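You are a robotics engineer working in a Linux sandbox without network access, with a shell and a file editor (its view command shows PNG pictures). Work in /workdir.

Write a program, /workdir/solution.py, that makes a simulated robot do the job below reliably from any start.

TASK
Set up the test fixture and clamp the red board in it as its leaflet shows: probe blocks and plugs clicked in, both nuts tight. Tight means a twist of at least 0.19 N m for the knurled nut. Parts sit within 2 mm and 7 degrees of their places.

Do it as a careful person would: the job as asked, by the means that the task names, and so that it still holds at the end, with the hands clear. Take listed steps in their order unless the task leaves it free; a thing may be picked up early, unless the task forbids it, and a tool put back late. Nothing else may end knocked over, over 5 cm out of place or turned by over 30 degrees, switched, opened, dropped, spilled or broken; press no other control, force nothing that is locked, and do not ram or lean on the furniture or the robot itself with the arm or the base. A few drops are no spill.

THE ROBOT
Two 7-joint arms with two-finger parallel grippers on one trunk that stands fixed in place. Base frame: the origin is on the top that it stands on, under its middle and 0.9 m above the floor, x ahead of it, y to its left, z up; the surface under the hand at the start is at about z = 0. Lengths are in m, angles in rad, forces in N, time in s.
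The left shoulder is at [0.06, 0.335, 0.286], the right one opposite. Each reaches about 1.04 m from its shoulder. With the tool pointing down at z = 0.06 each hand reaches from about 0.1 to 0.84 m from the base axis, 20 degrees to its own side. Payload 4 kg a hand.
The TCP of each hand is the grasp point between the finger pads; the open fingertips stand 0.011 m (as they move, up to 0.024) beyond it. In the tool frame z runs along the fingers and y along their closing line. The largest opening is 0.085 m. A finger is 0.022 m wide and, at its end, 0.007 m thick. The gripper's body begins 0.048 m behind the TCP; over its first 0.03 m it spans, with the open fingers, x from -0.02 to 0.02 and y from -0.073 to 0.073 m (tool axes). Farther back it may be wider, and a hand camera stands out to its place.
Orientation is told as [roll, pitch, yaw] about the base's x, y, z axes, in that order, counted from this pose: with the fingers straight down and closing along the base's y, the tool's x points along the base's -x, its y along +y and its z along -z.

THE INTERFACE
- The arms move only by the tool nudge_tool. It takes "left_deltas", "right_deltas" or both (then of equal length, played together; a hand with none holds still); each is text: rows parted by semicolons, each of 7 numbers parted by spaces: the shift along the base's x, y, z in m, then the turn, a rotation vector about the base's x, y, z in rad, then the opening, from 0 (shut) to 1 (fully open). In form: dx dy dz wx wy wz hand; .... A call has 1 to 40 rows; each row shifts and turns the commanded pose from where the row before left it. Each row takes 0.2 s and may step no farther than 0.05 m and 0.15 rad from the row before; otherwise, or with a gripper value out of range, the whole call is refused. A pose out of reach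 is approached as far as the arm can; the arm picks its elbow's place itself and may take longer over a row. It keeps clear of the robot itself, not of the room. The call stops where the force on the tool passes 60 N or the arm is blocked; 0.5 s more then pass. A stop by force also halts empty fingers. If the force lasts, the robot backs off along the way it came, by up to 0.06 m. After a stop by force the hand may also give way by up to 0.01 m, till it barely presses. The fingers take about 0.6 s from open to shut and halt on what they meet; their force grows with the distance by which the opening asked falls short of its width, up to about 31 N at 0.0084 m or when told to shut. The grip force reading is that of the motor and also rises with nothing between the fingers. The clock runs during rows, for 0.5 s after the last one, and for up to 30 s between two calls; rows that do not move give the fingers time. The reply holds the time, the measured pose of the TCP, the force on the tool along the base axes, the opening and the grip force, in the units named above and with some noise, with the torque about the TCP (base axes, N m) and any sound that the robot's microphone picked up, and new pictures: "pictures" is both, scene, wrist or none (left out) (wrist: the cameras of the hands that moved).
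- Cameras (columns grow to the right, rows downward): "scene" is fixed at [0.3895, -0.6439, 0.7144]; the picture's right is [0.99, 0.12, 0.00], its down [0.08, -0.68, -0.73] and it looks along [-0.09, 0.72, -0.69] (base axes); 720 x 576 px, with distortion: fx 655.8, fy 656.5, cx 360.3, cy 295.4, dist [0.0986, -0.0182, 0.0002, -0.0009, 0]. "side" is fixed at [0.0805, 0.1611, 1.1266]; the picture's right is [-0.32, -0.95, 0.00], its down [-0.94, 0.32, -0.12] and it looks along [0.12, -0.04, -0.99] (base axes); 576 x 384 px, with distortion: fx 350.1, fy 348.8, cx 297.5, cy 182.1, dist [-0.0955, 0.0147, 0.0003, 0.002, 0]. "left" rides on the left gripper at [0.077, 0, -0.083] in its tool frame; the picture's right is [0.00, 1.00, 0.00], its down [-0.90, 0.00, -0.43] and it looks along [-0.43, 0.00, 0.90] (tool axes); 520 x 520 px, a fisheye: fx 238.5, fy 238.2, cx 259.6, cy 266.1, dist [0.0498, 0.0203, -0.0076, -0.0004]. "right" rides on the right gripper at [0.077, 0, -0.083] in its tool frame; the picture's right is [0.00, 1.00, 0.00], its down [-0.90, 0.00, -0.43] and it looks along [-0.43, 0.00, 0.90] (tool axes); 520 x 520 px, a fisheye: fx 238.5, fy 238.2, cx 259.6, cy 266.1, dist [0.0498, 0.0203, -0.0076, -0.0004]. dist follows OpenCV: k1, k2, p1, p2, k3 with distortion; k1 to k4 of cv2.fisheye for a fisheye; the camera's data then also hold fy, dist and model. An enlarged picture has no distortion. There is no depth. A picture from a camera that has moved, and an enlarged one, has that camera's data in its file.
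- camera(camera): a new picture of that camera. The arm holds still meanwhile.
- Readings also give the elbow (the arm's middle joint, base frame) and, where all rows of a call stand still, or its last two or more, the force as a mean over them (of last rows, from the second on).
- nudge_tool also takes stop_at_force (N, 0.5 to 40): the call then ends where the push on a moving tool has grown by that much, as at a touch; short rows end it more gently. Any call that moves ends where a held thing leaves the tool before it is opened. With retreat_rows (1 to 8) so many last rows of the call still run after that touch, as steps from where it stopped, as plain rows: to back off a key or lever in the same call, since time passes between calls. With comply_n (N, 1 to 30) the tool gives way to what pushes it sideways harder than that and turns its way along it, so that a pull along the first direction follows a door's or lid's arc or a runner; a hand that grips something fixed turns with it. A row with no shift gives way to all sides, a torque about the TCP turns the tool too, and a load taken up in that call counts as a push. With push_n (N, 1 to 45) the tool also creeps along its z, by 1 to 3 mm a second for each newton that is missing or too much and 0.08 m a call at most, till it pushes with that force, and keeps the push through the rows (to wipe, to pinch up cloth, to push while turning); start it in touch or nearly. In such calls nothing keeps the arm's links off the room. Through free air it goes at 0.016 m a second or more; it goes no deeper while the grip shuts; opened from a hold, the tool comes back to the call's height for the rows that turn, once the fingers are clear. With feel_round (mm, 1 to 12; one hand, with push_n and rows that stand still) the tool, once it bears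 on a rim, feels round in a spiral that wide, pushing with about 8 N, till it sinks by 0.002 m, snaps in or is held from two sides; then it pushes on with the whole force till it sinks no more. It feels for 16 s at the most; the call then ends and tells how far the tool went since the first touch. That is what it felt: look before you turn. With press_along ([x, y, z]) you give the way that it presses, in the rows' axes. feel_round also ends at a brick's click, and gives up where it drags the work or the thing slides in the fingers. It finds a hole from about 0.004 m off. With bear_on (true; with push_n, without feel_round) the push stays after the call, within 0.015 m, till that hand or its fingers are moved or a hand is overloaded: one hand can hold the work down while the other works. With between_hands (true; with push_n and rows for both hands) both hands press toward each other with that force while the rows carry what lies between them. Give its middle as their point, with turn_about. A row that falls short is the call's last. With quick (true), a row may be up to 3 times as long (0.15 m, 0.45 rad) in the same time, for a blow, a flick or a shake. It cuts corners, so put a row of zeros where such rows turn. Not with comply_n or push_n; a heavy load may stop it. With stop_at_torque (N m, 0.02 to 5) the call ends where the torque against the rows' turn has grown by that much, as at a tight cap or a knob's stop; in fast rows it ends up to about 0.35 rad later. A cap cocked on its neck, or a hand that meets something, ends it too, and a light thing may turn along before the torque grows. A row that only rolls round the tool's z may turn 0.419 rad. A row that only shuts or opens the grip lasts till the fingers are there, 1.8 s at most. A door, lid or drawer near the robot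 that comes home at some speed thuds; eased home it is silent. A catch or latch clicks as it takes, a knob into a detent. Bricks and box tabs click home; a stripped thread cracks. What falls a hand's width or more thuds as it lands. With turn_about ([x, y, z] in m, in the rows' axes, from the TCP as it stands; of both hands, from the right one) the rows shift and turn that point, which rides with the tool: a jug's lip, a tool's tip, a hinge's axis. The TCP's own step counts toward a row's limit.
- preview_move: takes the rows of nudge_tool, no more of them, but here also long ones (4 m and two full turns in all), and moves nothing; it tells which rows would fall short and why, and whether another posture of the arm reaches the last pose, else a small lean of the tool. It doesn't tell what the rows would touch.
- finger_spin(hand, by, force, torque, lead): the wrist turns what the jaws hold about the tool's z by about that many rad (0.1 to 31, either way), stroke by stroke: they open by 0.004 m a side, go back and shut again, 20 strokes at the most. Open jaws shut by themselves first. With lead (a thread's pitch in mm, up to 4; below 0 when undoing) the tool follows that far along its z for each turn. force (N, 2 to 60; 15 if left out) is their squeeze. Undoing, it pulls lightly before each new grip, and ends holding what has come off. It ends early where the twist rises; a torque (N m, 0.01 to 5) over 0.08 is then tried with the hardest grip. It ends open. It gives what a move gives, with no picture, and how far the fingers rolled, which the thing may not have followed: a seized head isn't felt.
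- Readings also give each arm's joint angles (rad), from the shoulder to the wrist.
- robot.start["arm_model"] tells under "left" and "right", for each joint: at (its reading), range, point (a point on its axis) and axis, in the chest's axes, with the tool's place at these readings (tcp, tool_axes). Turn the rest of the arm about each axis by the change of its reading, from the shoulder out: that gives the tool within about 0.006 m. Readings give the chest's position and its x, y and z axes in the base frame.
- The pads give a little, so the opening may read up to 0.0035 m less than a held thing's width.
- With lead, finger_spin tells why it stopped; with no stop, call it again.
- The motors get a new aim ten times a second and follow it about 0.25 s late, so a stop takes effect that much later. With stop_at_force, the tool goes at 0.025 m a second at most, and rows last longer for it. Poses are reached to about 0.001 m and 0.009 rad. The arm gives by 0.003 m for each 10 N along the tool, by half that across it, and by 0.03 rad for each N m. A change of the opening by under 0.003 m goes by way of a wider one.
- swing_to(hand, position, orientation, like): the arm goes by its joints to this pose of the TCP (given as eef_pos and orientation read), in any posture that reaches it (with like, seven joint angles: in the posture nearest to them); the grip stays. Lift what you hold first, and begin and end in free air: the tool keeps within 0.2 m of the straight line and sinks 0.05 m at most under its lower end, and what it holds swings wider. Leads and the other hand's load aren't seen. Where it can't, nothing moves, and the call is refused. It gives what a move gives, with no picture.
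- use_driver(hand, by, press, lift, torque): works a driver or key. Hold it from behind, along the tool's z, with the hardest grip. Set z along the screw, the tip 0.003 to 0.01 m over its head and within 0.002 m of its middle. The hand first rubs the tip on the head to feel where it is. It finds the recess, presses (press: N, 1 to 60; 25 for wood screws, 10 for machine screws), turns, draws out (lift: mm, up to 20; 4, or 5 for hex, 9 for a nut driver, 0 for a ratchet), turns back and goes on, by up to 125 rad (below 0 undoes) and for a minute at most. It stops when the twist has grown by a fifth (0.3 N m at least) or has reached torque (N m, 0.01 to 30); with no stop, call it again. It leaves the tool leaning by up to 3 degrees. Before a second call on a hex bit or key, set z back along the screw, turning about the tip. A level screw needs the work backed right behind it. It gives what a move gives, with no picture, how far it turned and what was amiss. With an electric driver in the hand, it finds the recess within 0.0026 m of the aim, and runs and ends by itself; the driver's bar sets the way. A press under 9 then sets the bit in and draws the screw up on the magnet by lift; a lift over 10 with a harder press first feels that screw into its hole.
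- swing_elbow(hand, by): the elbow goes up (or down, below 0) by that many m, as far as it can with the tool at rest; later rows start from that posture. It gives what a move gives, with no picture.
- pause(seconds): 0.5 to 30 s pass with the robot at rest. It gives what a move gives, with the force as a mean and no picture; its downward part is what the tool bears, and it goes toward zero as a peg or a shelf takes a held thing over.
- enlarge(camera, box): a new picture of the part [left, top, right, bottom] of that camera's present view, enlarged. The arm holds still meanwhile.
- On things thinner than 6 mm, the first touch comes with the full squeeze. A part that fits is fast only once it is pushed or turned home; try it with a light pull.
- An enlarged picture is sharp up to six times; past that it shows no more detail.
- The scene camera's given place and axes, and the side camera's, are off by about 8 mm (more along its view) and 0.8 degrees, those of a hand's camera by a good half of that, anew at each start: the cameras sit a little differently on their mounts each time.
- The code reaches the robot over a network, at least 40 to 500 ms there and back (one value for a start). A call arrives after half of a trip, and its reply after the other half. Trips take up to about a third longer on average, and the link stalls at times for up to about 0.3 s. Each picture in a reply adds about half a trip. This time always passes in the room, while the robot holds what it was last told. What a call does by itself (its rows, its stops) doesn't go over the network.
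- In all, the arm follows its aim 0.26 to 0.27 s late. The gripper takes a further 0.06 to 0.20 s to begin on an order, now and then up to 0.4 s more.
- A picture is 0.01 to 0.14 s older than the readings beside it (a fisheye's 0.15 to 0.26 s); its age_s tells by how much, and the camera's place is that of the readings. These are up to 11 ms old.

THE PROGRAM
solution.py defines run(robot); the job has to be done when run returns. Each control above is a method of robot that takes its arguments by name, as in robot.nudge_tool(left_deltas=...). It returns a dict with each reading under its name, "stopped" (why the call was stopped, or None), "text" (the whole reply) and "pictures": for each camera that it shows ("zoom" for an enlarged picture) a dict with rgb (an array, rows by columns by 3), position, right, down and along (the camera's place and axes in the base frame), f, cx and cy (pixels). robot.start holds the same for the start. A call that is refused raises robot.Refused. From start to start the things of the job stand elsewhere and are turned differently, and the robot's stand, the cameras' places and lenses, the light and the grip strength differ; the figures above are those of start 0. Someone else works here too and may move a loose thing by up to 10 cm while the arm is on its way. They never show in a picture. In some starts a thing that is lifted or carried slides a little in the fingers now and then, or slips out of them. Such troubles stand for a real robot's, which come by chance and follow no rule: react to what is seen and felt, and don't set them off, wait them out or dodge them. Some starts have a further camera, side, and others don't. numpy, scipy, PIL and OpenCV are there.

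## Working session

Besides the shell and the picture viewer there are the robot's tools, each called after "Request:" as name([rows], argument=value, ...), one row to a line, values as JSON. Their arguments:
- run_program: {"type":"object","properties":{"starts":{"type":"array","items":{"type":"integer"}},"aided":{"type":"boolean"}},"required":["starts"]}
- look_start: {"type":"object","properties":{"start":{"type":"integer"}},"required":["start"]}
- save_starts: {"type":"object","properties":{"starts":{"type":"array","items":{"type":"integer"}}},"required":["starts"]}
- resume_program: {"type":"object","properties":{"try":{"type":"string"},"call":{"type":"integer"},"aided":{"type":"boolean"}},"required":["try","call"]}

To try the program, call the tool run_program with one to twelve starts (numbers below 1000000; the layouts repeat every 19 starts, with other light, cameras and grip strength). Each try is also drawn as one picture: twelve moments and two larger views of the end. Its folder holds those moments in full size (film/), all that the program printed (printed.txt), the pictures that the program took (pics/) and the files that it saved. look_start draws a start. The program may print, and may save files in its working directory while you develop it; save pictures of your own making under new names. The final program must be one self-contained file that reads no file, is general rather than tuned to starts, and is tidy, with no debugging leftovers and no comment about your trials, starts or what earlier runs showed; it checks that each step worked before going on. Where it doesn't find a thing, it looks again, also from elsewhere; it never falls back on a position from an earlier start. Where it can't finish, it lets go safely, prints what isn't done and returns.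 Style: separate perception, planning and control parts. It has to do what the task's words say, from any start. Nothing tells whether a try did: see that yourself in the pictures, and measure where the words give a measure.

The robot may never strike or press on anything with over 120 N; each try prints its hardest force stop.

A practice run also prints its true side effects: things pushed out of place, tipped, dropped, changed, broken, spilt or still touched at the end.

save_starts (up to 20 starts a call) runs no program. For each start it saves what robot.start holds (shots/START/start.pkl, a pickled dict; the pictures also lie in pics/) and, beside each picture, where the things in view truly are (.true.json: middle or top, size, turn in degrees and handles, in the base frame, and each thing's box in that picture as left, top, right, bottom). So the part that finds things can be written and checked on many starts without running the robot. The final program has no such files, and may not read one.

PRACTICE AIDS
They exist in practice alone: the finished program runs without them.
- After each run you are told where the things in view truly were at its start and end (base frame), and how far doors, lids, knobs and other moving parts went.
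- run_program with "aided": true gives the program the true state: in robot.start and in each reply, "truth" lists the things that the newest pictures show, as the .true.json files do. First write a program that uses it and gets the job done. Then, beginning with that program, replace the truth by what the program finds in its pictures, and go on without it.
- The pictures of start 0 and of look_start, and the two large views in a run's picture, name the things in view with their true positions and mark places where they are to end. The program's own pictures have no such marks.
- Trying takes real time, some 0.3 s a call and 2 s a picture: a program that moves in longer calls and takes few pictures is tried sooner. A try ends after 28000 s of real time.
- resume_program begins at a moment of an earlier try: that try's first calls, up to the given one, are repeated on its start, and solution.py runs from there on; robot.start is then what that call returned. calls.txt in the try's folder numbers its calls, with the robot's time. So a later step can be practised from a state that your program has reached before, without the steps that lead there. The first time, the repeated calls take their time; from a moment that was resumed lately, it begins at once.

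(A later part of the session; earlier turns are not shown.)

```bash
cd /workdir && cat src/f_control.py
```

```text
# ======================================================================================================================
# Control: one hand, its fingers and its camera
# ======================================================================================================================

LIGHT_PUSH = 6
THREAD_PITCH, NUT_TWIST = 1, 0.3


class Trouble(Exception):
    """A step did not go as planned."""


class Hand:
    """One arm with its gripper and its camera.  held is the (shape, pose in the tool's frame) that it carries."""

    def __init__(self, robot, side):
        self.robot, self.side = robot, side
        first, second = robot.start["arm_model"][side]["point"][:2]
        self.arm = Arm(np.array(robot.start["chest position"]) + [first[0], first[1], second[2]])
        self.lens = View(robot.start["pictures"][side])
        self.offset = (self.lens.given @ inverse(CAMERA))[:3, 3] - robot.start[f"{side}_eef_pos"]
        self.sounds = set()
        self.read(robot.start)
        self.mount = np.eye(4)
        self.opening, self.held, self.gripped = FULL_OPENING, None, 0.0

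    def read(self, reply):
        rotation = Rotation.from_euler("xyz", reply[f"{self.side}_orientation"]).as_matrix() @ np.diag([-1, 1, -1])
        self.pose = frame(reply[f"{self.side}_eef_pos"] + self.offset, rotation)
        self.elbow = np.array(reply[f"{self.side}_elbow"])
        self.width = reply[f"{self.side}_grip_width"]
        self.report = reply["text"]
        self.sounds.update(*(re.findall(r"\w+", line) for line in self.report.splitlines() if "heard" in line))
        return reply

    def call(self, control, **arguments):
        try:
            return control(**arguments)
        except self.robot.Refused as refusal:
            raise Trouble(f"the robot refused a call ({refusal})") from refusal

    def balls(self):
        return hand_balls(self.width, self.held)

    def solids(self):
        return self.arm.solids(self.pose, self.elbow)

    def load(self):
        """What the hand carries, as a list of (shape, pose) pairs."""
        return [(self.held[0], self.pose @ self.held[1])] if self.held else []

    def effort(self, goal):
        """How far the arm has to pan and the wrist to spin to come to the goal."""
        return np.abs(self.arm.state(goal) - self.arm.state(self.pose)) @ [2, 2, 2, 1, 1, 1]

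    def play(self, poses, still=0, **options):
        """Moves through the poses, one row each, and then stands still for some rows.  Tells whether it got there."""
        steps = []
        for before, after in zip([self.pose, *poses], poses):
            distance, angle = gap(after, before)
            count = 1 + int(max(distance / ROW_SHIFT, angle / ROW_TURN) / 1.13)
            steps += [np.r_[(after - before)[:3, 3], turn_vector(after[:3, :3] @ before[:3, :3].T)] / count] * count
        rows = [" ".join(f"{v:.5f}" for v in (*step, self.opening / FULL_OPENING)) for step in steps + [np.zeros(6)] * still]
        for first in range(0, len(rows), 40):
            options[f"{self.side}_deltas"] = "; ".join(rows[first:first + 40])
            if self.read(self.call(self.robot.nudge_tool, **options))["stopped"] or "out of reach" in self.report:
                return False
        return True

    def line(self, goal, pace=ROW_SHIFT):
        """Poses one row apart on the straight line to the goal."""
        shift, swing = goal[:3, 3] - self.pose[:3, 3], turn_vector(goal[:3, :3] @ self.pose[:3, :3].T)
        count = 1 + int(max(np.linalg.norm(shift) / pace, np.linalg.norm(swing) / ROW_TURN))
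        return [frame(self.pose[:3, 3] + shift * k / count, turn(swing * k / count) @ self.pose[:3, :3])
                for k in range(1, count + 1)]

    def go(self, goal, pace=ROW_SHIFT, still=2, **options):
        return self.play(self.line(goal, pace), still, **options)

    def settle(self, goal, **options):
        """Goes slowly to the goal, and tries again where the joints' friction leaves it well off."""
        for _ in range(3):
            if not self.go(goal, 0.01, **options):
                return False
            distance, angle = gap(self.pose, goal)
            if distance < 1.6 * MM and angle < 0.012:
                break
        return True

    def grip(self, opening):
        self.opening = opening
        self.play([], still=1)

    def press(self, force, feel=None):
        """Pushes straight down with this force, feeling round for an opening within that many millimetres."""
        options = {"feel_round": feel} if feel else {}
        self.play([], still=5, push_n=force, press_along=[0, 0, -1], **options)

    def holds(self, width):
        """Whether something about this wide is between the pads."""
        return "left the tool" not in self.report and abs(self.width - width) < 4.5 * MM

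    def carries(self):
        return self.held is not None and self.holds(self.gripped)

    def check_hold(self):
        if not self.carries():
            raise Trouble("it slipped out of the fingers")

    def tug(self):
        """Pulls lightly on what the fingers hold, and tells whether it stays fast."""
        return not self.go(shifted(self.pose, 4 * MM * Z), 1 * MM, stop_at_force=3)

    def tighten(self, level):
        """Runs the held nut down its thread and tells whether it came to the wanted twist.  The fingers end open.

        The hand is kept over the stud, and no lower than the level at which the nut is home.
        """
        x, y, _ = self.pose[:3, 3]
        for _ in range(4):
            self.read(self.call(self.robot.finger_spin, hand=self.side, by=31, lead=THREAD_PITCH, torque=NUT_TWIST))
            self.opening = self.width
            if "twist" in self.report or "nothing" in self.report:
                return "torque asked" in self.report
            upright = turn_onto(self.pose[:3, 2], -Z) @ self.pose[:3, :3]
            self.go(frame([x, y, max(self.pose[2, 3], level + 1 * MM)], upright), 0.01)
        return False

    def raise_elbow(self):
        """Brings the elbow back up, if it has swung aside."""
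        short = self.arm.elbows(self.pose[None])[0, 2] - self.elbow[2]
        if short > 0.02:
            with contextlib.suppress(self.robot.Refused):
                self.read(self.robot.swing_elbow(hand=self.side, by=float(short)))

    def picture(self, box=None, cover=()):
        """A picture from the hand's camera, enlarged to the box if there is one."""
        if box is None:
            picture = self.call(self.robot.camera, camera=self.side)["pictures"][self.side]
        else:
            picture = self.call(self.robot.enlarge, camera=self.side, box=[int(v) for v in box])["pictures"]["zoom"]
        view = View(picture, self.mount, cover, self.lens.white)
        self.pose = view.given @ inverse(CAMERA)
        view.cover.append((fingers(self.width), self.pose))
        return view

    def pixels(self, points):
        self.lens.pose = self.pose @ CAMERA @ self.mount
        return self.lens.project(points).clip(0, len(self.lens.rgb))

    def box(self, middle, half):
        middle = np.clip(middle, half, len(self.lens.rgb) - half)
        return (*(middle - half), *(middle + half))

    def look(self, points, cover=()):
        """An enlarged picture of the region that holds the points."""
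        pixels, size = self.pixels(points), len(self.lens.rgb)
        half = np.clip(np.ptp(pixels, axis=0).max() / 2, size / 12, size / 2.5)
        return self.picture(self.box((pixels.min(0) + pixels.max(0)) / 2, half), cover)

    def tiles(self, points, cover=()):
        """Enlarged pictures that together show the points."""
        pixels = self.pixels(points)
        low, extent = pixels.min(0) - 8, np.ptp(pixels, axis=0) + 16
        counts = np.ceil(extent / 190)
        sizes = extent / counts
        return [self.picture(self.box(low + (cell + 0.5) * sizes, max(45, sizes.max() / 2 + 6)), cover)
                for cell in np.unique((pixels - low) // sizes, axis=0)]
```

```bash
cd /workdir && cat src/g_job.py
```

```text
# ======================================================================================================================
# The job
# ======================================================================================================================

class Job:
    """Surveys the bench and fits the parts in the leaflet's order, checking each step."""

    GOES = 22

    def __init__(self, robot):
        self.hands = [Hand(robot, side) for side in ("left", "right")]
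        self.busy, self.eyes = self.hands[1], []
        spotted = spot_fixture([hand.lens for hand in self.hands])
        if spotted.score < SURE:
            spotted = max(spotted, spot_fixture([View(robot.start["pictures"]["scene"])]), key=lambda fit: fit.score)
        self.world = World([hand.arm for hand in self.hands], spotted.pose)

    # ---- moving about

    def other(self, hand):
        return self.hands[hand is self.hands[0]]

    def travel(self, hand, goal):
        """Takes the hand to the goal by a clear route: the other arm makes way or, if it cannot, is gone round."""
        for round_other in (False, True):
            solids = self.world.solids(hand.arm) + (self.other(hand).solids() if round_other else [])
            way = hand.arm.route(hand.pose, goal, hand.balls(), solids)
            if way is not None and self.make_way(hand, way, 0.04) > 0.005:
                break
        else:
            raise Trouble(f"there is no clear route for the {hand.side} hand")
        self.busy = hand
        if not hand.play(way, still=2):
            raise Trouble(f"the {hand.side} hand was stopped on its way")

    def make_way(self, busy, way, margin):
        """Parks the idle arm, unless it keeps the margin from the busy arm's way already.  Returns the clearance."""
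        def clearance(solids):
            return min(margin + 0.04, 0.05 * busy.arm.room(way, balls, solids).min())

        idle, balls = self.other(busy), busy.balls()
        balls[:, 4] = 0.05
        present = clearance(idle.solids())
        if present < margin:
            now, solids = idle.arm.state(idle.pose), self.world.solids(idle.arm)
            pans = np.sign(idle.arm.shoulder[1]) * np.arange(-0.8, 1.6, 0.1)
            parks = idle.arm.aloft(pans, [0.41], [np.clip(now[5], -1.6, 1.6)])
            gains = np.array([clearance(idle.arm.solids(park)) for park in parks]) - present - 0.01 * np.abs(pans - now[0])
            gains -= idle.arm.cost(parks, idle.balls(), solids) / 50
            for k in np.argsort(-gains)[:(gains > 0.005).sum()]:
                route = idle.arm.route(idle.pose, parks[k], idle.balls(), solids + busy.solids())
                if route is not None and idle.play(route):
                    break
        return clearance(idle.solids())

    # ---- looking round

    def scan(self, low, high):
        """Takes the hands high over the bench between two corners.  Yields each lookout's hand, wide view and tiles."""
        places, choices, body = Chart(low, high, 0.035).points().reshape(-1, 3), [], self.world.body()
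        for hand in self.hands:
            pans = np.sign(hand.arm.shoulder[1]) * np.arange(-0.9, 1.6, 0.22)
            poses = hand.arm.aloft(pans, (0.41, 0.48), (-2.2, -1.5, -0.7, 0.7, 1.5, 2.2))
            choices += [(hand, pose) for pose in poses if abs(pose[1, 3] - self.world.middle[1, 3]) < 0.42]
        chosen = choose_lookouts(np.array([pose for _, pose in choices]), places, body, 3, self.eyes)
        while chosen:
            chosen.sort(key=lambda k: choices[k][0].effort(choices[k][1]) + 9 * (choices[k][0] is not self.busy))
            hand, pose = choices[chosen.pop(0)]
            hand.opening = FULL_OPENING
            self.eyes.append((pose @ CAMERA)[:3, 3])
            try:
                self.travel(hand, pose)
            except Trouble:
                continue
            cover = body + self.other(hand).solids()
            wide = hand.picture(None, cover)
            wide.white = bench_white(wide.rgb)
            yield hand, wide, hand.tiles(places[sight(pose, places, body) > 0], cover)

    def survey(self):
        """Looks over the whole bench: finds the fixture, how the cameras sit, the furnishings and the parts."""
        for _ in range(3):
            world, shots, closeups = self.world, [], ([], [])
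            for hand, wide, tiles in self.scan(*world.area):
                shots.append((hand, wide, tiles))
                closeups[self.hands.index(hand)].append(hand.look(around(FIXTURE, world.fixture, 0.02), wide.cover))
            mounts, world.fixture, count = calibrate(closeups, world.fixture)
            if count >= 2:
                break
            self.world = World(world.arms, spot_fixture([wide for _, wide, _ in shots]).pose)
        else:
            raise Trouble("the fixture was not found")
        for hand, mount in zip(self.hands, mounts):
            hand.mount = mount
        for hand, wide, tiles in shots:
            for view in (wide, *tiles):
                view.pose = view.given @ hand.mount
        world.furnishings = find_furnishings([wide for _, wide, _ in shots], world.middle, world.fixture)
        self.find_parts(shots, *world.area)
        for hand in (self.busy, self.other(self.busy)):
            with contextlib.suppress(Trouble):
                if not self.calibrate(hand):
                    self.find_fixture(hand)
                    self.calibrate(hand)

    def find_parts(self, shots, low, high):
        world, chart = self.world, Chart(low, high, 0.7 * MM)
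        views = [overhead(wide, tiles, chart) for _, wide, tiles in shots]
        search = Search(views, chart, world.body() + world.furnishings + world.things(), world.doubts)
        world.note(search.find(world.lost()))

    def search(self, part):
        """Looks for a lost part: first round the place where it was, then ever farther from there."""
        low, high = self.world.area
        part.searches += 1
        if part.place is not None and part.searches < 3:
            low, high = (np.clip(part.place + a * 0.15 * part.searches, low, high) for a in SIDES)
        shots = list(self.scan(low, high))
        if shots:
            self.find_parts(shots, low, high)
        if part.pose is None:
            raise Trouble("it was not found")

    def circle(self, hand, points, distances, cover):
        """Views of the points from these distances, each from another side."""
        hand.opening, views, taken = FULL_OPENING, [], []
        for distance in distances:
            poses, costs = viewpoints(hand.arm, points.mean(0), distance, self.world.solids(hand.arm))
            costs += 0.1 * np.abs(hand.arm.joints(poses)[1][:, 4] - hand.arm.joints(hand.pose[None])[1][0, 4])
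            costs -= [min([1.1] + [gap(pose, before)[1] for before in taken]) for pose in poses]
            for k in np.argsort(costs)[:min(4, np.isfinite(costs).sum())]:
                with contextlib.suppress(Trouble):
                    self.travel(hand, poses[k])
                    views.append(hand.look(points, cover))
                    taken.append(hand.pose)
                    break
        if not views:
            raise Trouble(f"the {hand.side} hand cannot get a close look")
        return views

    def calibrate(self, hand):
        """Looks at the bare fixture to learn exactly how the hand's camera sits on its mount.  Tells whether it did."""
        world = self.world
        views = self.circle(hand, around(FIXTURE, world.fixture, 0.01), (0.33, 0.24, 0.3, 0.24, 0.27), world.known_parts())
        mounts, fixture, count = calibrate([views], world.fixture)
        if count >= 3:
            hand.mount, world.fixture = mounts[0], fixture
        return count >= 3

    def find_fixture(self, hand):
        """Looks down from high up for a fixture that may have been moved."""
        world = self.world
        self.travel(hand, shifted(hand.pose, max(0, 0.22 - hand.pose[2, 3]) * Z))
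        pose = sought([hand.picture()], FIXTURE, world.fixture, grid(0.13, 0.006), 0.006, np.arange(-12, 13) * 0.05)
        fit = fit_fixture([hand.look(around(FIXTURE, pose, 0.02), hand.load())], pose, 0.01)
        if fit.score > (LIKELY + SURE) / 2:
            world.fixture = levelled(fit.pose)

    # ---- the steps for one part

    def inspect(self, hand, part, transfer, margin):
        """Views of a part with this margin, from beside and then from above its grip."""
        world, hover = self.world, shifted(transfer.pick, HOVER * Z)
        hand.opening, views = transfer.grip.opening, []
        ways = np.array([turn(Z * k * np.pi / 6) @ X for k in range(12)])
        asides = np.array([shifted(hover, 0.02 * Z + 0.07 * way) for way in ways])
        costs = hand.arm.cost(asides, hand_balls(hand.opening), world.solids(hand.arm)) + (ways @ hover[:3, 0]).clip(0)
        best = costs.argmin()
        for pose in (asides[best] if np.isfinite(costs[best]) else shifted(hover, 0.05 * Z), hover):
            self.travel(hand, pose)
            views.append(hand.look(around(part.kind.shape, part.pose, margin), world.known_parts(part) + world.furnishings))
        return views

    def measure(self, part, views):
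        """Notes how a part lies in the views."""
        world = self.world
        fit = confirm([view.behind(FIXTURE, world.fixture) for view in views], *part.sort, part.pose)
        if fit.score < 0.36:
            world.doubt(part)
            raise Trouble("it is not where it was")
        part.pose, part.searches = fit.pose, 0
        unclear = fit.score < part.standard or tilt(fit.pose) > 0.3
        part.vague = unclear and not lies_flat(part.kind, fit.pose) and not world.in_place(part)

    def reconsider(self, part):
        """Looks closely at a part that seems to lie where it cannot be gripped.  Returns a transfer for it."""
        world, points = self.world, around(part.kind.shape, part.pose, 0.02)
        hand = min(self.hands, key=lambda hand: length_of(hand.arm.shoulder - points[0]))
        self.measure(part, self.circle(hand, points, (0.2, 0.2), world.known_parts(part) + world.furnishings))
        transfer = world.plan(part, hand.arm)
        if transfer is None:
            world.doubt(part)
            raise Trouble("there is no way to grip it")
        return transfer

    def follow_fixture(self, views):
        """Notes where the fixture stands in close views, and tells whether they show it."""
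        seen = fit_fixture(views, self.world.fixture, 0.01)
        if seen.score > LIKELY:
            self.world.fixture = levelled(seen.pose)
        return seen.score > LIKELY

    def sits(self, part, views):
        """Whether the views show the part in its seat."""
        world = self.world
        self.follow_fixture([view.behind(part.kind.shape, world.seat(part)) for view in views])
        fit = fit_seated([view.behind(FIXTURE, world.fixture) for view in views], part.kind, world.seat(part))
        beside, _, angle = part.misfit(inverse(world.fixture) @ fit.pose)
        return fit.score > 0.42 and beside < 1.8 * MM and angle < 0.07

    def take(self, hand, part, grip):
        """Comes down on a part and grips it."""
        pick = part.pose @ grip.tool
        hand.go(shifted(pick, 0.025 * Z), 0.02)
        if not hand.settle(pick, stop_at_force=6) and gap(hand.pose, pick)[0] > 3 * MM:
            raise Trouble("the fingers met something")
        hand.grip(0)
        if hand.holds(0):
            self.world.doubt(part)
        if not hand.holds(grip.width):
            raise Trouble("the fingers missed it")
        in_hand = shifted(inverse(grip.tool), apply(inverse(hand.pose), pick[:3, 3]) * [1, 0, 1])
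        hand.held, hand.gripped = (part.kind.shape, in_hand), grip.width
        part.pose, part.vague, part.fast = None, False, False

    def aim(self, hand, part, goal):
        """The tool's pose in which the held part is at the goal, which is given in the fixture's frame; or None."""
        world, [(shape, expected)] = self.world, hand.load()
        wide = hand.look(around(shape, world.seat(part), 0.06), world.known_parts() + hand.load())
        if not self.follow_fixture([wide]):
            self.find_fixture(hand)
            return None
        close = hand.look(around(shape, expected, 0.012), world.things())
        held = fit_held(close, part.kind, hand.pose @ hand.held[1], hand.pose)
        if held.score < part.standard:
            raise Trouble("it does not sit between the fingers as it should")
        hand.held = shape, inverse(hand.pose) @ held.pose
        return world.fixture @ goal @ inverse(hand.held[1])

    def drive(self, hand, part, level, feel):
        """Pushes the held part down, feeling round if it does not go straight in.  The hand is at the level when the
        part is home.  Tells whether it went in as far as a push takes it."""
        def height():
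            return (hand.pose[2, 3] - level) / MM - kind.thread

        kind = part.kind
        hand.sounds.clear()
        hand.press(LIGHT_PUSH)
        hand.press(kind.push, feel if height() > 2 else None)
        sunk = height() < min((kind.entry - kind.thread) / 2, 5)
        if not kind.clicks:
            return sunk
        if sunk and "snap" not in hand.sounds:
            hand.press(1.4 * kind.push)
        return "snap" in hand.sounds or sunk and hand.tug()

    def insert(self, hand, part, transfer):
        """Carries the held part over its seat and pushes it in.  Returns the hand's level for the part being home."""
        world, short = self.world, transfer.grip.short
        goal, entry = shifted(inverse(world.fixture) @ transfer.goal, short * Z), part.kind.entry * MM - short
        for feel in (3, 4, 5):
            self.travel(hand, shifted(world.fixture @ goal @ inverse(hand.held[1]), (entry + STANDOFF) * Z))
            hand.check_hold()
            home = self.aim(hand, part, goal)
            if home is not None:
                hand.settle(shifted(home, (entry + 3 * MM) * Z), stop_at_force=LIGHT_PUSH)
                hand.check_hold()
                if self.drive(hand, part, home[2, 3], feel):
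                    return home[2, 3]
                hand.check_hold()
                hand.go(frame([*hand.pose[:2, 3], home[2, 3] + entry + STANDOFF], hand.pose[:3, :3]), 0.01)
        raise Trouble("it does not go in")

    def let_go(self, hand, part):
        """Opens the fingers and lifts the hand clear."""
        part.pose, hand.held = hand.pose @ hand.held[1], None
        hand.grip(max(hand.opening, hand.gripped + PLAY_TO_LEAVE))
        hand.go(shifted(hand.pose, 0.04 * Z), 0.02)
        hand.raise_elbow()

    def lay_down(self, hand, part, goal):
        """Carries the held part to a goal on the bench."""
        place = goal @ inverse(hand.held[1])
        self.travel(hand, shifted(place, 0.03 * Z))
        hand.check_hold()
        hand.go(shifted(place, 8 * MM * Z), 0.01, stop_at_force=3)
        hand.press(2)
        self.let_go(hand, part)

    def seat(self, hand, part, transfer, level):
        """Seats the held part and checks it.  A level is given if it stands in its seat already."""
        world = self.world
        if level is None or not self.drive(hand, part, level, 2):
            level = self.insert(hand, part, transfer)
        part.fast = hand.tighten(level) if part.kind.thread else not transfer.grip.short
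        self.let_go(hand, part)
        if "pop" in hand.sounds:
            world.loosen(part)
        if part.fast:
            view = hand.look(around(part.kind.shape, world.seat(part), 0.04), world.known_parts(part))
            part.seated = self.sits(part, [view])

    def approach(self, hand, part, transfer):
        """Brings the hand over a part and looks at it closely.  A part that is fast may then prove to be seated."""
        world = self.world
        self.make_way(hand, np.array([transfer.pick, transfer.goal @ transfer.grip.tool]), 0.1)
        at_seat = length_of((part.pose - world.seat(part))[:3, 3]) < 0.015
        views = self.inspect(hand, part, transfer, 0.04 if at_seat else 0.015)
        part.seated = at_seat and self.sits(part, views) and part.fast
        if not part.seated:
            self.measure(part, views)
            beside, above, angle = world.misfit(part)
            part.seated = part.fast and max(beside, above) < 2 * MM and angle < 0.1

    def fit(self, part):
        """One go at a part: it is seated, or laid down for a better grip, or found to lie otherwise than thought."""
        world = self.world
        if part.pose is None:
            self.search(part)
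        transfer = world.plan(part, self.busy.arm) or self.reconsider(part)
        hand, grip = self.hands[world.arms.index(transfer.arm)], transfer.grip
        part.failed_grips.append((hand.arm, transfer.pick))
        self.approach(hand, part, transfer)
        distance, angle = gap(transfer.pick, part.pose @ grip.tool)
        if part.seated or distance > 5 * MM or angle > 0.15 or part.vague and transfer.seating:
            part.failed_grips.pop()
            return
        in_place, above = world.in_place(part), world.misfit(part)[1]
        self.take(hand, part, grip)
        part.failed_grips.pop()
        if transfer.seating:
            self.seat(hand, part, transfer, hand.pose[2, 3] - above if in_place else None)
        else:
            self.lay_down(hand, part, transfer.goal)

    def recover(self, part):
        """After a trouble, lays down what a hand still holds and lifts the hand clear."""
        hand, world = self.busy, self.world
        for spot in world.spots(part):
            if hand.carries():
                with contextlib.suppress(Trouble):
                    self.lay_down(hand, part, part.kind.shape.resting(hand.load()[0][1][:3, :3], *spot))
        if hand.carries():
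            hand.go(shifted(hand.pose, -hand.pose[2, 3] * Z), 0.01, stop_at_force=3)
            self.let_go(hand, part)
        if hand.held:
            world.lose(part, hand.pose[:3, 3])
            hand.held = None
        if hand.opening == 0:
            hand.grip(min(hand.width + 0.015, FULL_OPENING))
        if hand.pose[2, 3] < 0.14:
            hand.go(shifted(hand.pose, 0.05 * Z), 0.02)
        hand.raise_elbow()

    def work(self):
        """Fits the parts in their order.  Raises Trouble if one of them cannot be fitted."""
        reasons = {}
        while part := next((part for part in self.world.parts if not part.seated), None):
            if part.goes == self.GOES:
                raise Trouble(f"{part.name}: {reasons.get(part, 'it is not seen in its seat')}")
            part.goes += 1
            try:
                self.fit(part)
            except Trouble as trouble:
                reasons[part] = trouble
                self.recover(part)

    def withdraw(self):
        """Takes both hands up and clear of the work."""
        for hand in self.hands:
            if hand.pose[2, 3] < 0.2:
                with contextlib.suppress(Trouble):
                    self.travel(hand, shifted(hand.pose, (0.24 - hand.pose[2, 3]) * Z))


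def run(robot):
    job = Job(robot)
    try:
        job.survey()
        job.work()
    except Trouble as trouble:
        print(f"Stopped ({trouble}).")
    job.withdraw()
    left = [part.name for part in job.world.parts if not part.seated]
    print(f"Not done: {', '.join(left)}." if left else "Done: the board is clamped in the fixture.")
```

```bash
cd /workdir && cat dev/hooks.py dev/hooks_now.py; cat dev/ed.py
```

```text
"""development hooks, exec'd after the program: logging, overlays, checkpoints, truth-based survey"""
import time,pickle,re,sys,os,json,traceback
sys.path[:0]=['/workdir/dev','/workdir']
np.set_printoptions(precision=2,suppress=True,linewidth=170)
_out=open('out.txt','w',buffering=1); _t0=time.time(); _S={'n':0,'t':0,'k':0}
def log(*a): print(f"[{_S['n']} {_S['t']:.0f}s]",*a,file=_out)
def mm(v): return np.round(np.asarray(v)*1000,1)
def dpose(a,b): return f"{mm(a[:3,3]-b[:3,3])} {np.round(np.degrees(turn_vector(a[:3,:3]@b[:3,:3].T)),1)}"
_plain=re.compile(r"^(t|(left|right)_(eef_pos|orientation|contact_force|torque|grip_width|gripper_force|joint angles|elbow|mean force)|chest \w+|(left|right) joints allow.*):")
class Spy:
    def __init__(s,r): s.r=r; s.start=r.start; s.Refused=r.Refused; s.truth=r.start.get('truth')
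    def __getattr__(s,name):
        f=getattr(s.r,name)
        def call(**kw):
            _S['n']+=1
            r=f(**kw); _S['t']=r.get('t',_S['t'])
            if r.get('truth'): s.truth=r['truth']
            if name not in('enlarge','camera'):
                side=kw.get('hand') or ('left' if 'left_deltas' in kw else 'right')
                extra=[l for l in r['text'].split('\n') if not _plain.match(l)]
                o={k:v for k,v in kw.items() if 'deltas' not in k}
                if VERBOSE or extra or r['stopped']:
                    n=kw.get(side+'_deltas','').count(';')+1
                    log('   ',name[:6],side[0],n,o or '',mm(r.get(side+'_eef_pos',0)),'F',r.get(side+'_contact_force'),'w',r.get(side+'_grip_width'),*( [r.get(side+'_joint angles')] if n>6 or extra else []),' | '.join(extra).replace('; the commanded pose is now the measured one',''))
            return r
        return call
def overlay(tag,views,shape,pose):
    for v in views:
        im=np.clip((v.rgb/255.)**0.7*270,0,255).astype(np.uint8)
        for u in Outline(v,shape,pose).pixels: cv2.circle(im,(int(u[0]*16),int(u[1]*16)),14,(0,255,0),-1,cv2.LINE_AA,4)
        _S['k']+=1; cv2.imwrite(f"o{_S['k']:03d}_{tag}.jpg",im[...,::-1])
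def wrap(owner,name,after=None,before=None):
    f=owner[name] if isinstance(owner,dict) else getattr(owner,name)
    def g(*a,**k):
        if before: before(*a,**k)
        r=f(*a,**k)
        if after: after(r,*a,**k)
        return r
    if isinstance(owner,dict): owner[name]=g
    else: setattr(owner,name,g)
G=globals()
exec(open('/workdir/dev/hooks_now.py').read())
VERBOSE=False
KINDS={'plug':PLUG,'nut':NUT,'pin':PIN,'plate':PLATE,'block':BLOCK,'board':BOARD,'sleeve':SLEEVE,'post':POST}
KNAME={v:k for k,v in KINDS.items()}
FURN=[LEAFLET,BIN,SPOOL,LARGE_TRAY,SMALL_TRAY,LEAFLET_STAND,BENCH]
def pack(v):
    return dict(given=v.given,pose=v.pose,focal=v.focal,centre=v.centre,fisheye=v.fisheye,white=v.white,png=cv2.imencode('.png',v.rgb)[1],
                cover=[(s.boxes,s.rounds,p) for s,p in v.cover])
def keep(tag,views,**kw):
    _S['k']+=1; pickle.dump(dict(views=[pack(v) for v in views],n=_S['n'],truth=_S['spy'].truth,**kw),open(f"v{_S['k']:03d}_{tag}.pkl",'wb')); return f"v{_S['k']:03d}"
def r2(x): return round(float(x),2)
def true_of(kind,pose):
    T=_S['spy'].truth
    if not T: return ''
    T=T['things'] if isinstance(T,dict) else T
    h=apply(pose,kind.shape.hull); m=apply(pose,kind.shape.middle)
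    t=min(T,key=lambda t:np.linalg.norm(t['centre']-m)); d=mm(t['centre']-m)
    return f"true{d} t{t['tilt']}" if np.linalg.norm(d)<25 else 'true?'
wrap(G,'calibrate',lambda r,groups,f:log('calib',[(mm(m[:3,3]),mm(turn_vector(m[:3,:3]))) for m in r[0]],dpose(r[1],f),'n',r[2]))
def _conf(r,views,kind,colour,pose):
    log('  confirm',keep('confirm',views,kind=KNAME[kind],colour=colour,pose=pose,fit=r.pose),r2(r.score),dpose(r.pose,pose),'at',mm(apply(r.pose,kind.shape.middle)),'tilt',round(np.degrees(tilt(r.pose))),true_of(kind,r.pose))
wrap(G,'confirm',_conf)
def _held(r,view,kind,pose,tool):
    log('  held',keep('held',[view],kind=KNAME[kind],pose=pose,tool=tool,fit=r.pose),r2(r.score),r.count,dpose(inverse(tool)@r.pose,inverse(tool)@pose),true_of(kind,r.pose))
wrap(G,'fit_held',_held)
def _fix(r,views,pose,reach):
    log('  fixture',keep('fixture',views,pose=pose,fit=r.pose),r2(r.score),r.count,dpose(r.pose,pose))
wrap(G,'fit_fixture',_fix)
def _seated(r,views,kind,seat):
    log('  seated?',keep('seated',views,kind=KNAME[kind],pose=seat,fit=r.pose),r2(r.score),r.count,dpose(r.pose,seat),true_of(kind,seat))
wrap(G,'fit_seated',_seated)
def _plan(r,world,part,busy):
    if r is None: return log('PLAN',part.name,None)
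    log('PLAN',part.name,'LR'[world.arms.index(r.arm)],'seat' if r.seating else 'STAGE',r2(r.cost),'lean',round(np.degrees(np.arccos(-r.pick[2,2]))),round(np.degrees(np.arccos(-(r.goal@r.grip.tool)[2,2]))),'w',mm(r.grip.width),'short',mm(r.grip.short),f'real {time.time()-_t0:.0f}')
wrap(World,'plan',_plan)
def _drive0(job,hand,part,level,feel): _S['d0']=hand.pose; _S['h']=[]
wrap(Hand,'press',lambda r,hand,force,feel=None:_S.setdefault('h',[]).append(hand.pose[2,3]))
wrap(Job,'drive',lambda r,job,hand,part,level,feel:log('  drive',r,'heights',mm(np.array([_S['d0'][2,3]]+_S['h'])-level),'moved',dpose(hand.pose,_S['d0'])),_drive0)
wrap(Job,'take',lambda r,job,hand,part,grip:log('  took w',mm(hand.width),'of',mm(grip.width),mm((hand.held[1]-inverse(grip.tool))[:3,3])))
wrap(World,'note',lambda r,world,s:log('NOTE',' '.join(f"{x.sort[1]}-{KNAME[x.sort[0]]}:{r2(x.belief)}" for x in s if x.belief<0.5 or len(s)<5),'n',len(s),'lost',[p.name for p in world.lost()]))
_tinit=Trouble.__init__
def _trouble(self,*a): _tinit(self,*a); log('TROUBLE',*a)
Trouble.__init__=_trouble
def checkpoint(job,part):
    w=job.world
    d=dict(fixture=w.fixture,middle=w.middle,area=w.area,doubts=w.doubts,eyes=job.eyes,busy=job.hands.index(job.busy),
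           furn=[(FURN.index(s),p) for s,p in w.furnishings],parts=[{k:getattr(p,k) for k in('pose','place','vague','fast','seated','searches')} for p in w.parts],
           hands=[{k:getattr(h,k) for k in('mount','opening','gripped','pose','elbow','width')} for h in job.hands])
    pickle.dump(d,open(f"ck{_S['n']}.pkl",'wb'))
wrap(Job,'fit',lambda r,job,part:log('SEATED' if part.seated else 'again',part.name),checkpoint)
NUT_TEST=True
def _after_work(r,job):
    w=job.world
    checkpoint(job,None)
    for part in [p for p in w.parts if p.kind is NUT]*NUT_TEST:
        part.pose=w.seat(part); part.failed_grips=[]; tr=w.plan(part,job.busy.arm); hand=job.hands[w.arms.index(tr.arm)]
        job.make_way(hand,np.array([tr.pick]),0.1); job.sits(part,job.inspect(hand,part,tr,0.04)); part.pose=w.seat(part)
        job.take(hand,part,tr.grip); log('NUT TEST',part.name)
        def nut_yaw():
            hand.picture(); T=_S['spy'].truth
            if not T: return None
            T=T['things'] if isinstance(T,dict) else T
            t=min(T,key=lambda t:np.linalg.norm(t['centre']-hand.pose[:3,3])); return t['yaw'],[t['yaw'] for t in T if 'fixture' in t['name']]
        rows=[f"start {nut_yaw()}"]
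        for tq in (0.3,0.3,0.4,0.5,0.6,0.75):
            r=hand.read(hand.robot.finger_spin(hand=hand.side,by=3,lead=1,torque=tq)); hand.opening=hand.width
            rows.append(f"{tq}: {nut_yaw()} {'asked' if 'torque asked' in r['text'] else 'NOT'}")
            if 'crack' in r['text'] or 'torque asked' not in r['text']: break
        log('NUT ROLL',' '.join(rows))
        job.let_go(hand,part)
wrap(Job,'work',_after_work)
def _last_look(r,job):
    try: job.circle(job.busy,around(FIXTURE,job.world.fixture,0.01),[0.3],[])
    except Trouble: pass
wrap(Job,'withdraw',_last_look)
DROPS=0.5
_play=Hand.play; _dropped=set(); _rng=[]
wrap(Job,'fit',None,lambda job,part:_S.update(part=part))
def _drop_play(hand,poses,still=0,**options):
    part=_S.get('part')
    if not _rng: _rng.append(np.random.default_rng(int(abs(hand.lens.rgb.sum()))))
    if DROPS and hand.held and len(poses)>6 and not options and part not in _dropped:
        _dropped.add(part)
        if _rng[0].random()<DROPS:
            k=int(_rng[0].integers(2,min(len(poses)-2,36))); rows=[]
            for j,(a,b) in enumerate(zip([hand.pose,*poses],poses[:k+3])):
                rows.append(" ".join(f"{v:.5f}" for v in (*(b-a)[:3,3],*turn_vector(b[:3,:3]@a[:3,:3].T),0 if j<k else (hand.gripped+0.012)/FULL_OPENING)))
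            log('DROP',part.name,k,len(poses),mm(poses[k][:3,3]))
            hand.read(hand.robot.nudge_tool(**{hand.side+'_deltas':'; '.join(rows)})); hand.grip(0); return False
    return _play(hand,poses,still,**options)
Hand.play=_drop_play
_run=run
def run(robot):
    spy=_S['spy']=Spy(robot)
    try:
        if RESUME:
            folder=os.path.dirname(RESUME); ck=pickle.load(open(RESUME,'rb')); _S['n']=int(re.findall(r'ck(\d+)',RESUME)[0])
            spy.start=pickle.load(open(folder+'/start.pkl','rb')); pickle.dump(spy.start,open('start.pkl','wb'))
            def survey(job):
                w=job.world; r=spy.pause(seconds=0.5)
                w.fixture,w.middle,w.area,w.doubts,job.eyes,job.busy=ck['fixture'],ck['middle'],ck['area'],ck['doubts'],ck['eyes'],job.hands[ck['busy']]
                w.furnishings=[(FURN[k],p) for k,p in ck['furn']]
                for p,d in zip(w.parts,ck['parts']): p.__dict__.update(d)
                for h,d in zip(job.hands,ck['hands']): h.__dict__.update(d); h.read(r)
            Job.survey=survey
        else: pickle.dump(dict(robot.start),open('start.pkl','wb'))
        _run(spy)
    except Exception: log(traceback.format_exc()); print('EXCEPTION')
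    log('END',f'real {time.time()-_t0:.0f}')
def sub(f,a,b,n=1):
    f='/workdir/src/'+f if '/' not in f else f
    s=open(f).read(); assert s.count(a)==n,(f,a,s.count(a)); open(f,'w').write(s.replace(a,b))
def block(f,start,end,new):
    """replaces from the line that begins with start up to (not including) the one that begins with end"""
    f='/workdir/src/'+f; s=open(f).read(); assert s.count(start)==1,(start,s.count(start)); i=s.index(start); j=s.index(end,i+1) if end else len(s)
    open(f,'w').write(s[:i]+new+s[j:])
```

```bash
cd /workdir && cat dev/kept.py dev/t17.py dev/show.py dev/plan_test.py dev/lib.py; ls runs/021_start54 | head -30
```

```text
"""loads the views that the hooks kept (development only)"""
from lib import *
import pickle,glob,re
np.set_printoptions(precision=2,suppress=True,linewidth=200)
def mm(v): return np.round(np.asarray(v)*1000,1)
def dpose(a,b): return f"{mm(a[:3,3]-b[:3,3])} {np.round(np.degrees(turn_vector(a[:3,:3]@b[:3,:3].T)),1)}"
KN={'plug':PLUG,'nut':NUT,'pin':PIN,'plate':PLATE,'block':BLOCK,'board':BOARD,'sleeve':SLEEVE,'post':POST}
KNAME={v:k for k,v in KN.items()}
def cover_shape(b,r):
    for k in KN.values():
        if len(b)==len(k.shape.boxes) and len(r)==len(k.shape.rounds) and np.allclose(b,k.shape.boxes,atol=1e-3) and np.allclose(r,k.shape.rounds,atol=1e-3): return k.shape
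    if not len(b)+len(r): return Shape(panes=[(0,0,0,1,1,1)])
    return Shape(boxes=b/MM,rounds=r/MM,pitch=50)
def unpack(d):
    g=d['given']; pic=dict(position=g[:3,3],right=g[:3,0],down=g[:3,1],along=g[:3,2],f=d['focal'][0],fy=d['focal'][1],cx=d['centre'][0],cy=d['centre'][1],rgb=cv2.imdecode(d['png'],1))
    if d['fisheye'] is not None: pic.update(model='fisheye',dist=d['fisheye'])
    v=View(pic,cover=[(cover_shape(b,r),p) for b,r,p in d['cover']],white=d['white']); v.pose=d['pose']; return v
def load(f):
    if not f.endswith('.pkl'):
        run,k=f.split(':'); f=glob.glob(f'/workdir/runs/{run.replace("_","_start")}/v{int(k):03d}_*.pkl')[0]
    d=pickle.load(open(f,'rb')); d['views']=[unpack(v) for v in d['views']]; d['file']=f
    d['tag']=f.split('/')[-2].replace('start','')+':'+f.split('/')[-1][1:4]
    if 'kind' in d: d['kind']=KN[d['kind']]
    return d
def drawn(v,items,size=400,label=''):
    im=np.clip((v.rgb/max(v.white.max(),np.percentile(v.rgb,98)))**0.75*235,0,255).astype(np.uint8); k=size/len(im); im=cv2.resize(im,(size,size),interpolation=cv2.INTER_AREA)
    for (shape,pose),c in zip(items,[(0,255,0),(255,0,255),(0,160,255)]):
        for u in Outline(v,shape,pose).pixels: cv2.circle(im,(int(((u[0]+.5)*k-.5)*16),int(((u[1]+.5)*k-.5)*16)),15,c,-1,cv2.LINE_AA,4)
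    cv2.putText(im,label,(3,14),0,0.45,(255,255,0),1,cv2.LINE_AA); return im
def sheet(ims,cols=3,name='/workdir/dev/a.png'):
    ims=list(ims)+[0*ims[0]]*(-len(ims)%cols)
    cv2.imwrite(name,np.vstack([np.hstack(ims[i:i+cols]) for i in range(0,len(ims),cols)])[...,::-1])
if __name__=='__main__':
    import sys; ims=[]
    for a in sys.argv[1:]:
        d=load(a); shape=d['kind'].shape if 'kind' in d else FIXTURE
        ims+=[drawn(v,[(shape,d['fit']),(shape,d['pose'])],label=d['tag']) for v in d['views']]
    sheet(ims)
from kept import *
import sys,time
from multiprocessing import Pool
def one(a):
    d=load(a); kind=d['kind']; t0=time.time(); old=rate(d['views'],kind.shape,d['fit'])
    f2=confirm(d['views'],kind,d['colour'],d['pose'])
    T=d['truth']; T=T['things'] if isinstance(T,dict) else T; m=apply(f2.pose,kind.shape.middle); t=min(T,key=lambda t:np.linalg.norm(t['centre']-m))
    print(a,KNAME[kind],f"old {old.score:.2f} t{np.degrees(tilt(d['fit'])):.0f} new {f2.score:.2f} t{np.degrees(tilt(f2.pose)):.0f} true {t['tilt']} {mm(t['centre']-m)} {time.time()-t0:.0f}s",flush=True)
    return [drawn(v,[(kind.shape,f2.pose)],300,label=d['tag']) for v in d['views'][-1:]]
with Pool(2) as P: sheet(sum(P.map(one,sys.argv[1:],1),[]),4)
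"""compact view of a try's log: show.py <folder glob> [from call] [to call] | odd"""
import sys,re,glob
def tidy(l):
    l=l.replace('array','').replace('-0. ','0 ').replace(' 0. ',' 0 ')
    l=re.sub(r"\{'push_n': ([\d.]+), 'press_along': \[0, 0, -1\](?:, 'feel_round': (\d))?\}",r'push\1 f\2',l)
    l=re.sub(r"\{'hand': '\w+', ",'{',l)
    if '-j' not in sys.argv: l=re.sub(r"\[(-?[\d.]+, ){6}-?[\d.]+\] ",'',l)
    l=re.sub(r"the (left|right) tool went since the first touch",'went',l).replace('it sank and bears again, or is held from two sides','SANK').replace('stopped in row','row').replace('nudge_ ','')
    l=re.sub(r' +',' ',l).replace('[ ','[').replace(' ]',']')
    return l.strip()[:330]
args=[a for a in sys.argv[1:] if a!='-j']
for f in sorted(glob.glob(f'/workdir/runs/{args[0]}/out.txt')):
    print('==',f.split('/')[-2]); L=open(f).read().splitlines()
    if len(args)>1 and args[1]=='odd':
        for i,l in enumerate(L):
            if re.search(r'TROUBLE|DROP|\] again|drive False|STAGE|None|Trace|Error|thud|left the tool|reach|END|crack',l) and not (i and 'calib' in L[i-1]): print(tidy(l)[:170])
    elif len(args)>1 and not args[1].isdigit():
        for l in L:
            if re.search(args[1],l): print(tidy(l))
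    else:
        a,b=(int(x) for x in (args[1:]+[0,99999][len(args)-1:])[:2])
        for l in L:
            m=re.match(r'\[(\d+) ',l)
            if not m or a<=int(m[1])<=b: print(tidy(l))
from svy import *
import sys
from multiprocessing import Pool
def one(s):
    w=world_of(s); line=[]; t0=time.time(); busy=None
    for p in w.parts:
        if p.pose is None: line.append(p.name+' LOST'); continue
        txt=''
        for k in range(4):
            tr=w.plan(p,busy)
            if tr is None: txt+=f"NONE{mm(p.pose[:2,3]).astype(int)}"; break
            busy=tr.arm; txt+=f"{'lr'[w.arms.index(tr.arm)]}{tr.cost:.1f}/{np.degrees(np.arccos(-tr.grip.tool[2,2])):.0f}"+('w' if tr.grip.width>0.0262 else '')+('' if tr.seating else '>')
            p.pose=tr.goal
            if tr.seating: break
        p.pose=w.seat(p); p.seated=True
        if '>' in txt or 'NONE' in txt or tr.cost>1.2: line.append(KNAME[p.kind]+':'+txt)
    print(s,' '.join(line),f'{time.time()-t0:.0f}s',flush=True)
with Pool(2) as P: P.map(one,list(map(int,sys.argv[1:])),1)
"""loads the src files into one namespace (development only)"""
import glob,sys
sys.path[:0]=['/workdir/dev','/workdir']
for _f in sorted(glob.glob('/workdir/src/*.py')): exec(compile(open(_f).read(),_f,'exec'))
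calls.txt
ck1002.pkl
ck1009.pkl
ck1016.pkl
ck1023.pkl
ck1030.pkl
ck1039.pkl
ck1047.pkl
ck1051.pkl
ck108.pkl
ck118.pkl
ck139.pkl
ck193.pkl
ck206.pkl
ck219.pkl
ck231.pkl
ck236.pkl
ck252.pkl
ck269.pkl
ck281.pkl
ck316.pkl
ck332.pkl
ck345.pkl
ck379.pkl
ck383.pkl
ck400.pkl
ck412.pkl
ck424.pkl
ck461.pkl
ck477.pkl
```

```bash
cd /workdir/dev && OMP_NUM_THREADS=1 python3 kept.py 021_21:2 021_21:4 021_21:6 && python3 show.py 021_start21 0 175 | head -60
```

```text
== 021_start21
[68 56s] calib [(([4.1, 3.5, 5.1]), ([-2.5, -8.9, -0.9])), (([1.8, -1.8, -2.7]), ([-3.4, -1.4, -1.8]))] [1.4 0.3 0] [0. 0 0.] n 7
[68 56s] NOTE white-post:0.5 dark-plate:0.48 white-plug:0.47 black-sleeve:0.31 n 17 lost []
[78 107s] calib [(([3.3, 3.7, 4.9]), ([-1.1, -7.3, 3.8]))] [-0.1 0 0] [0 0 -0.3] n 5
[90 131s] calib [(([1.9, -1.7, -2.6]), ([-4.2, -0.8, -1.3]))] [0.2 -0.5 0] [0. 0 0.4] n 5
[90 131s] PLAN red probe block L seat 0.24 lean 0 0 w 15.8 short 0 real 364
[95 142s] confirm v001 0.89 [-0.6 -0.4 0] [0 0 -0.2] at [503.5 244.6 9.5] tilt 0 true[1.5 0.4 2.5] t0
[98 148s] took w 15.8 of 15.8 [-0.6 0 0.6]
[98 148s] DROP red probe block 7 14 [449.5 188.7 135.]
[100 152s] TROUBLE the left hand was stopped on its way
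[122 173s] NOTE red-block:0.5 n 1 lost []
[122 173s] PLAN red probe block R seat 0.54 lean 0 0 w 29.7 short 0 real 424
[127 182s] confirm v002 0.74 [0.9 -0.8 0] [0. 0 0.3] at [501.7 177.2 9.5] tilt 0 true[0.3 0.8 2.5] t180
[130 188s] took w 30.1 of 29.7 [0.6 0 -0.2]
[132 192s] fixture v003 0.8 366 [0.3 -0.1 0] [0 0 -0.]
[133 192s] held v004 0.67 98 [1.6 0.8 0] [0 -0.1 0] true[2.5 0.1 2.5] t180
[136 207s] r 5 push25 f3 [398.2 155.4 62.3] F [0.3, 0.4, 0.8] w 0.0301 went: [-0.003, 0.0021, -0.0027] | row 5 (right hand): SANK
[138 209s] r 6 {'stop_at_force': 3} [398.7 155.6 60.] F [0.2, -0.9, 1.7] w 0.0301 row 2 (right hand): the force on the tool changed by as much as was asked; the commanded pose now lies on the row's line, as far along as the tool got
[138 209s] drive True heights [11.5 3.3 0.4 -2.1] moved [-2.5 2.5 -13.4] [-0.3 -0.3 0]
[141 213s] fixture v005 0.93 133 [0 -0.2 0] [0. 0 0.]
[141 213s] seated? v006 0.68 80 [-0.5 1.6 0] [0 -0.2 0.1] true[-0.8 2.6 5.2] t180
[141 213s] SEATED red probe block
[141 213s] PLAN yellow probe block R seat 0.49 lean 9 9 w 15.8 short 0 real 490
[145 223s] confirm v007 0.8 [0.2 -1.3 0] [0 0 0.2] at [114.8 178. 9.5] tilt 0 true[0.2 0 2.5] t0
[148 229s] took w 15.8 of 15.8 [0.4 0 1.1]
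[150 233s] fixture v008 0.71 376 [-0.5 -0.1 0.1] [0. 0 0.1]
[151 233s] held v009 0.8 69 [-0.5 -0.1 0.2] [0.1 0.1 0] true[-0.1 0.1 1.8] t1
[153 237s] r 5 push6 f [398.8 102.7 65.1] F [0.3, 0.9, 4.7] w 0.0158 heard: snap
[154 238s] drive True heights [9.7 -0.4 -0.6] moved [0.1 0.2 -10.3] [0.5 0.1 0]
[158 244s] fixture v010 0.81 158 [0 0 0.1] [0 0 -0.]
[158 244s] seated? v011 0.88 81 [0 -0.4 0] [0.1 0 -0.3] true[0.6 0.7 2.2] t0
[158 244s] SEATED yellow probe block
[158 244s] PLAN blue probe block L seat 0.21 lean 0 0 w 15.8 short 0 real 542
[163 255s] confirm v012 0.82 [0.9 0 0] [0 0 -0.1] at [515. 302.2 9.5] tilt 0 true[0 -0.2 2.5] t0
[166 260s] took w 16.0 of 15.8 [0.4 0 0.1]
[168 264s] fixture v013 0.76 279 [0.6 0.2 0.2] [0 0 -0.3]
[169 264s] held v014 0.78 69 [-1.1 0.6 0.1] [0 -0.1 0.1] true[0.1 1. 2.9] t0
[172 269s] l 5 push25 f [361.1 153.8 62.1] F [-5.7, 0.3, 25.2] w 0.016 heard: snap
[172 269s] drive True heights [10.5 1.3 -0.6] moved [0.3 -0.2 -11.1] [-0.2 -0.1 0]
[175 273s] fixture v015 0.84 141 [-0.2 0.2 0] [0 0 -0.1]
[175 273s] seated? v016 0.89 81 [0.1 0.2 0] [0.1 0 -0.3] true[0.1 0.3 2.2] t0
[175 273s] SEATED blue probe block
[175 273s] PLAN orange probe block R seat 0.79 lean 9 9 w 29.7 short 0 real 591
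```

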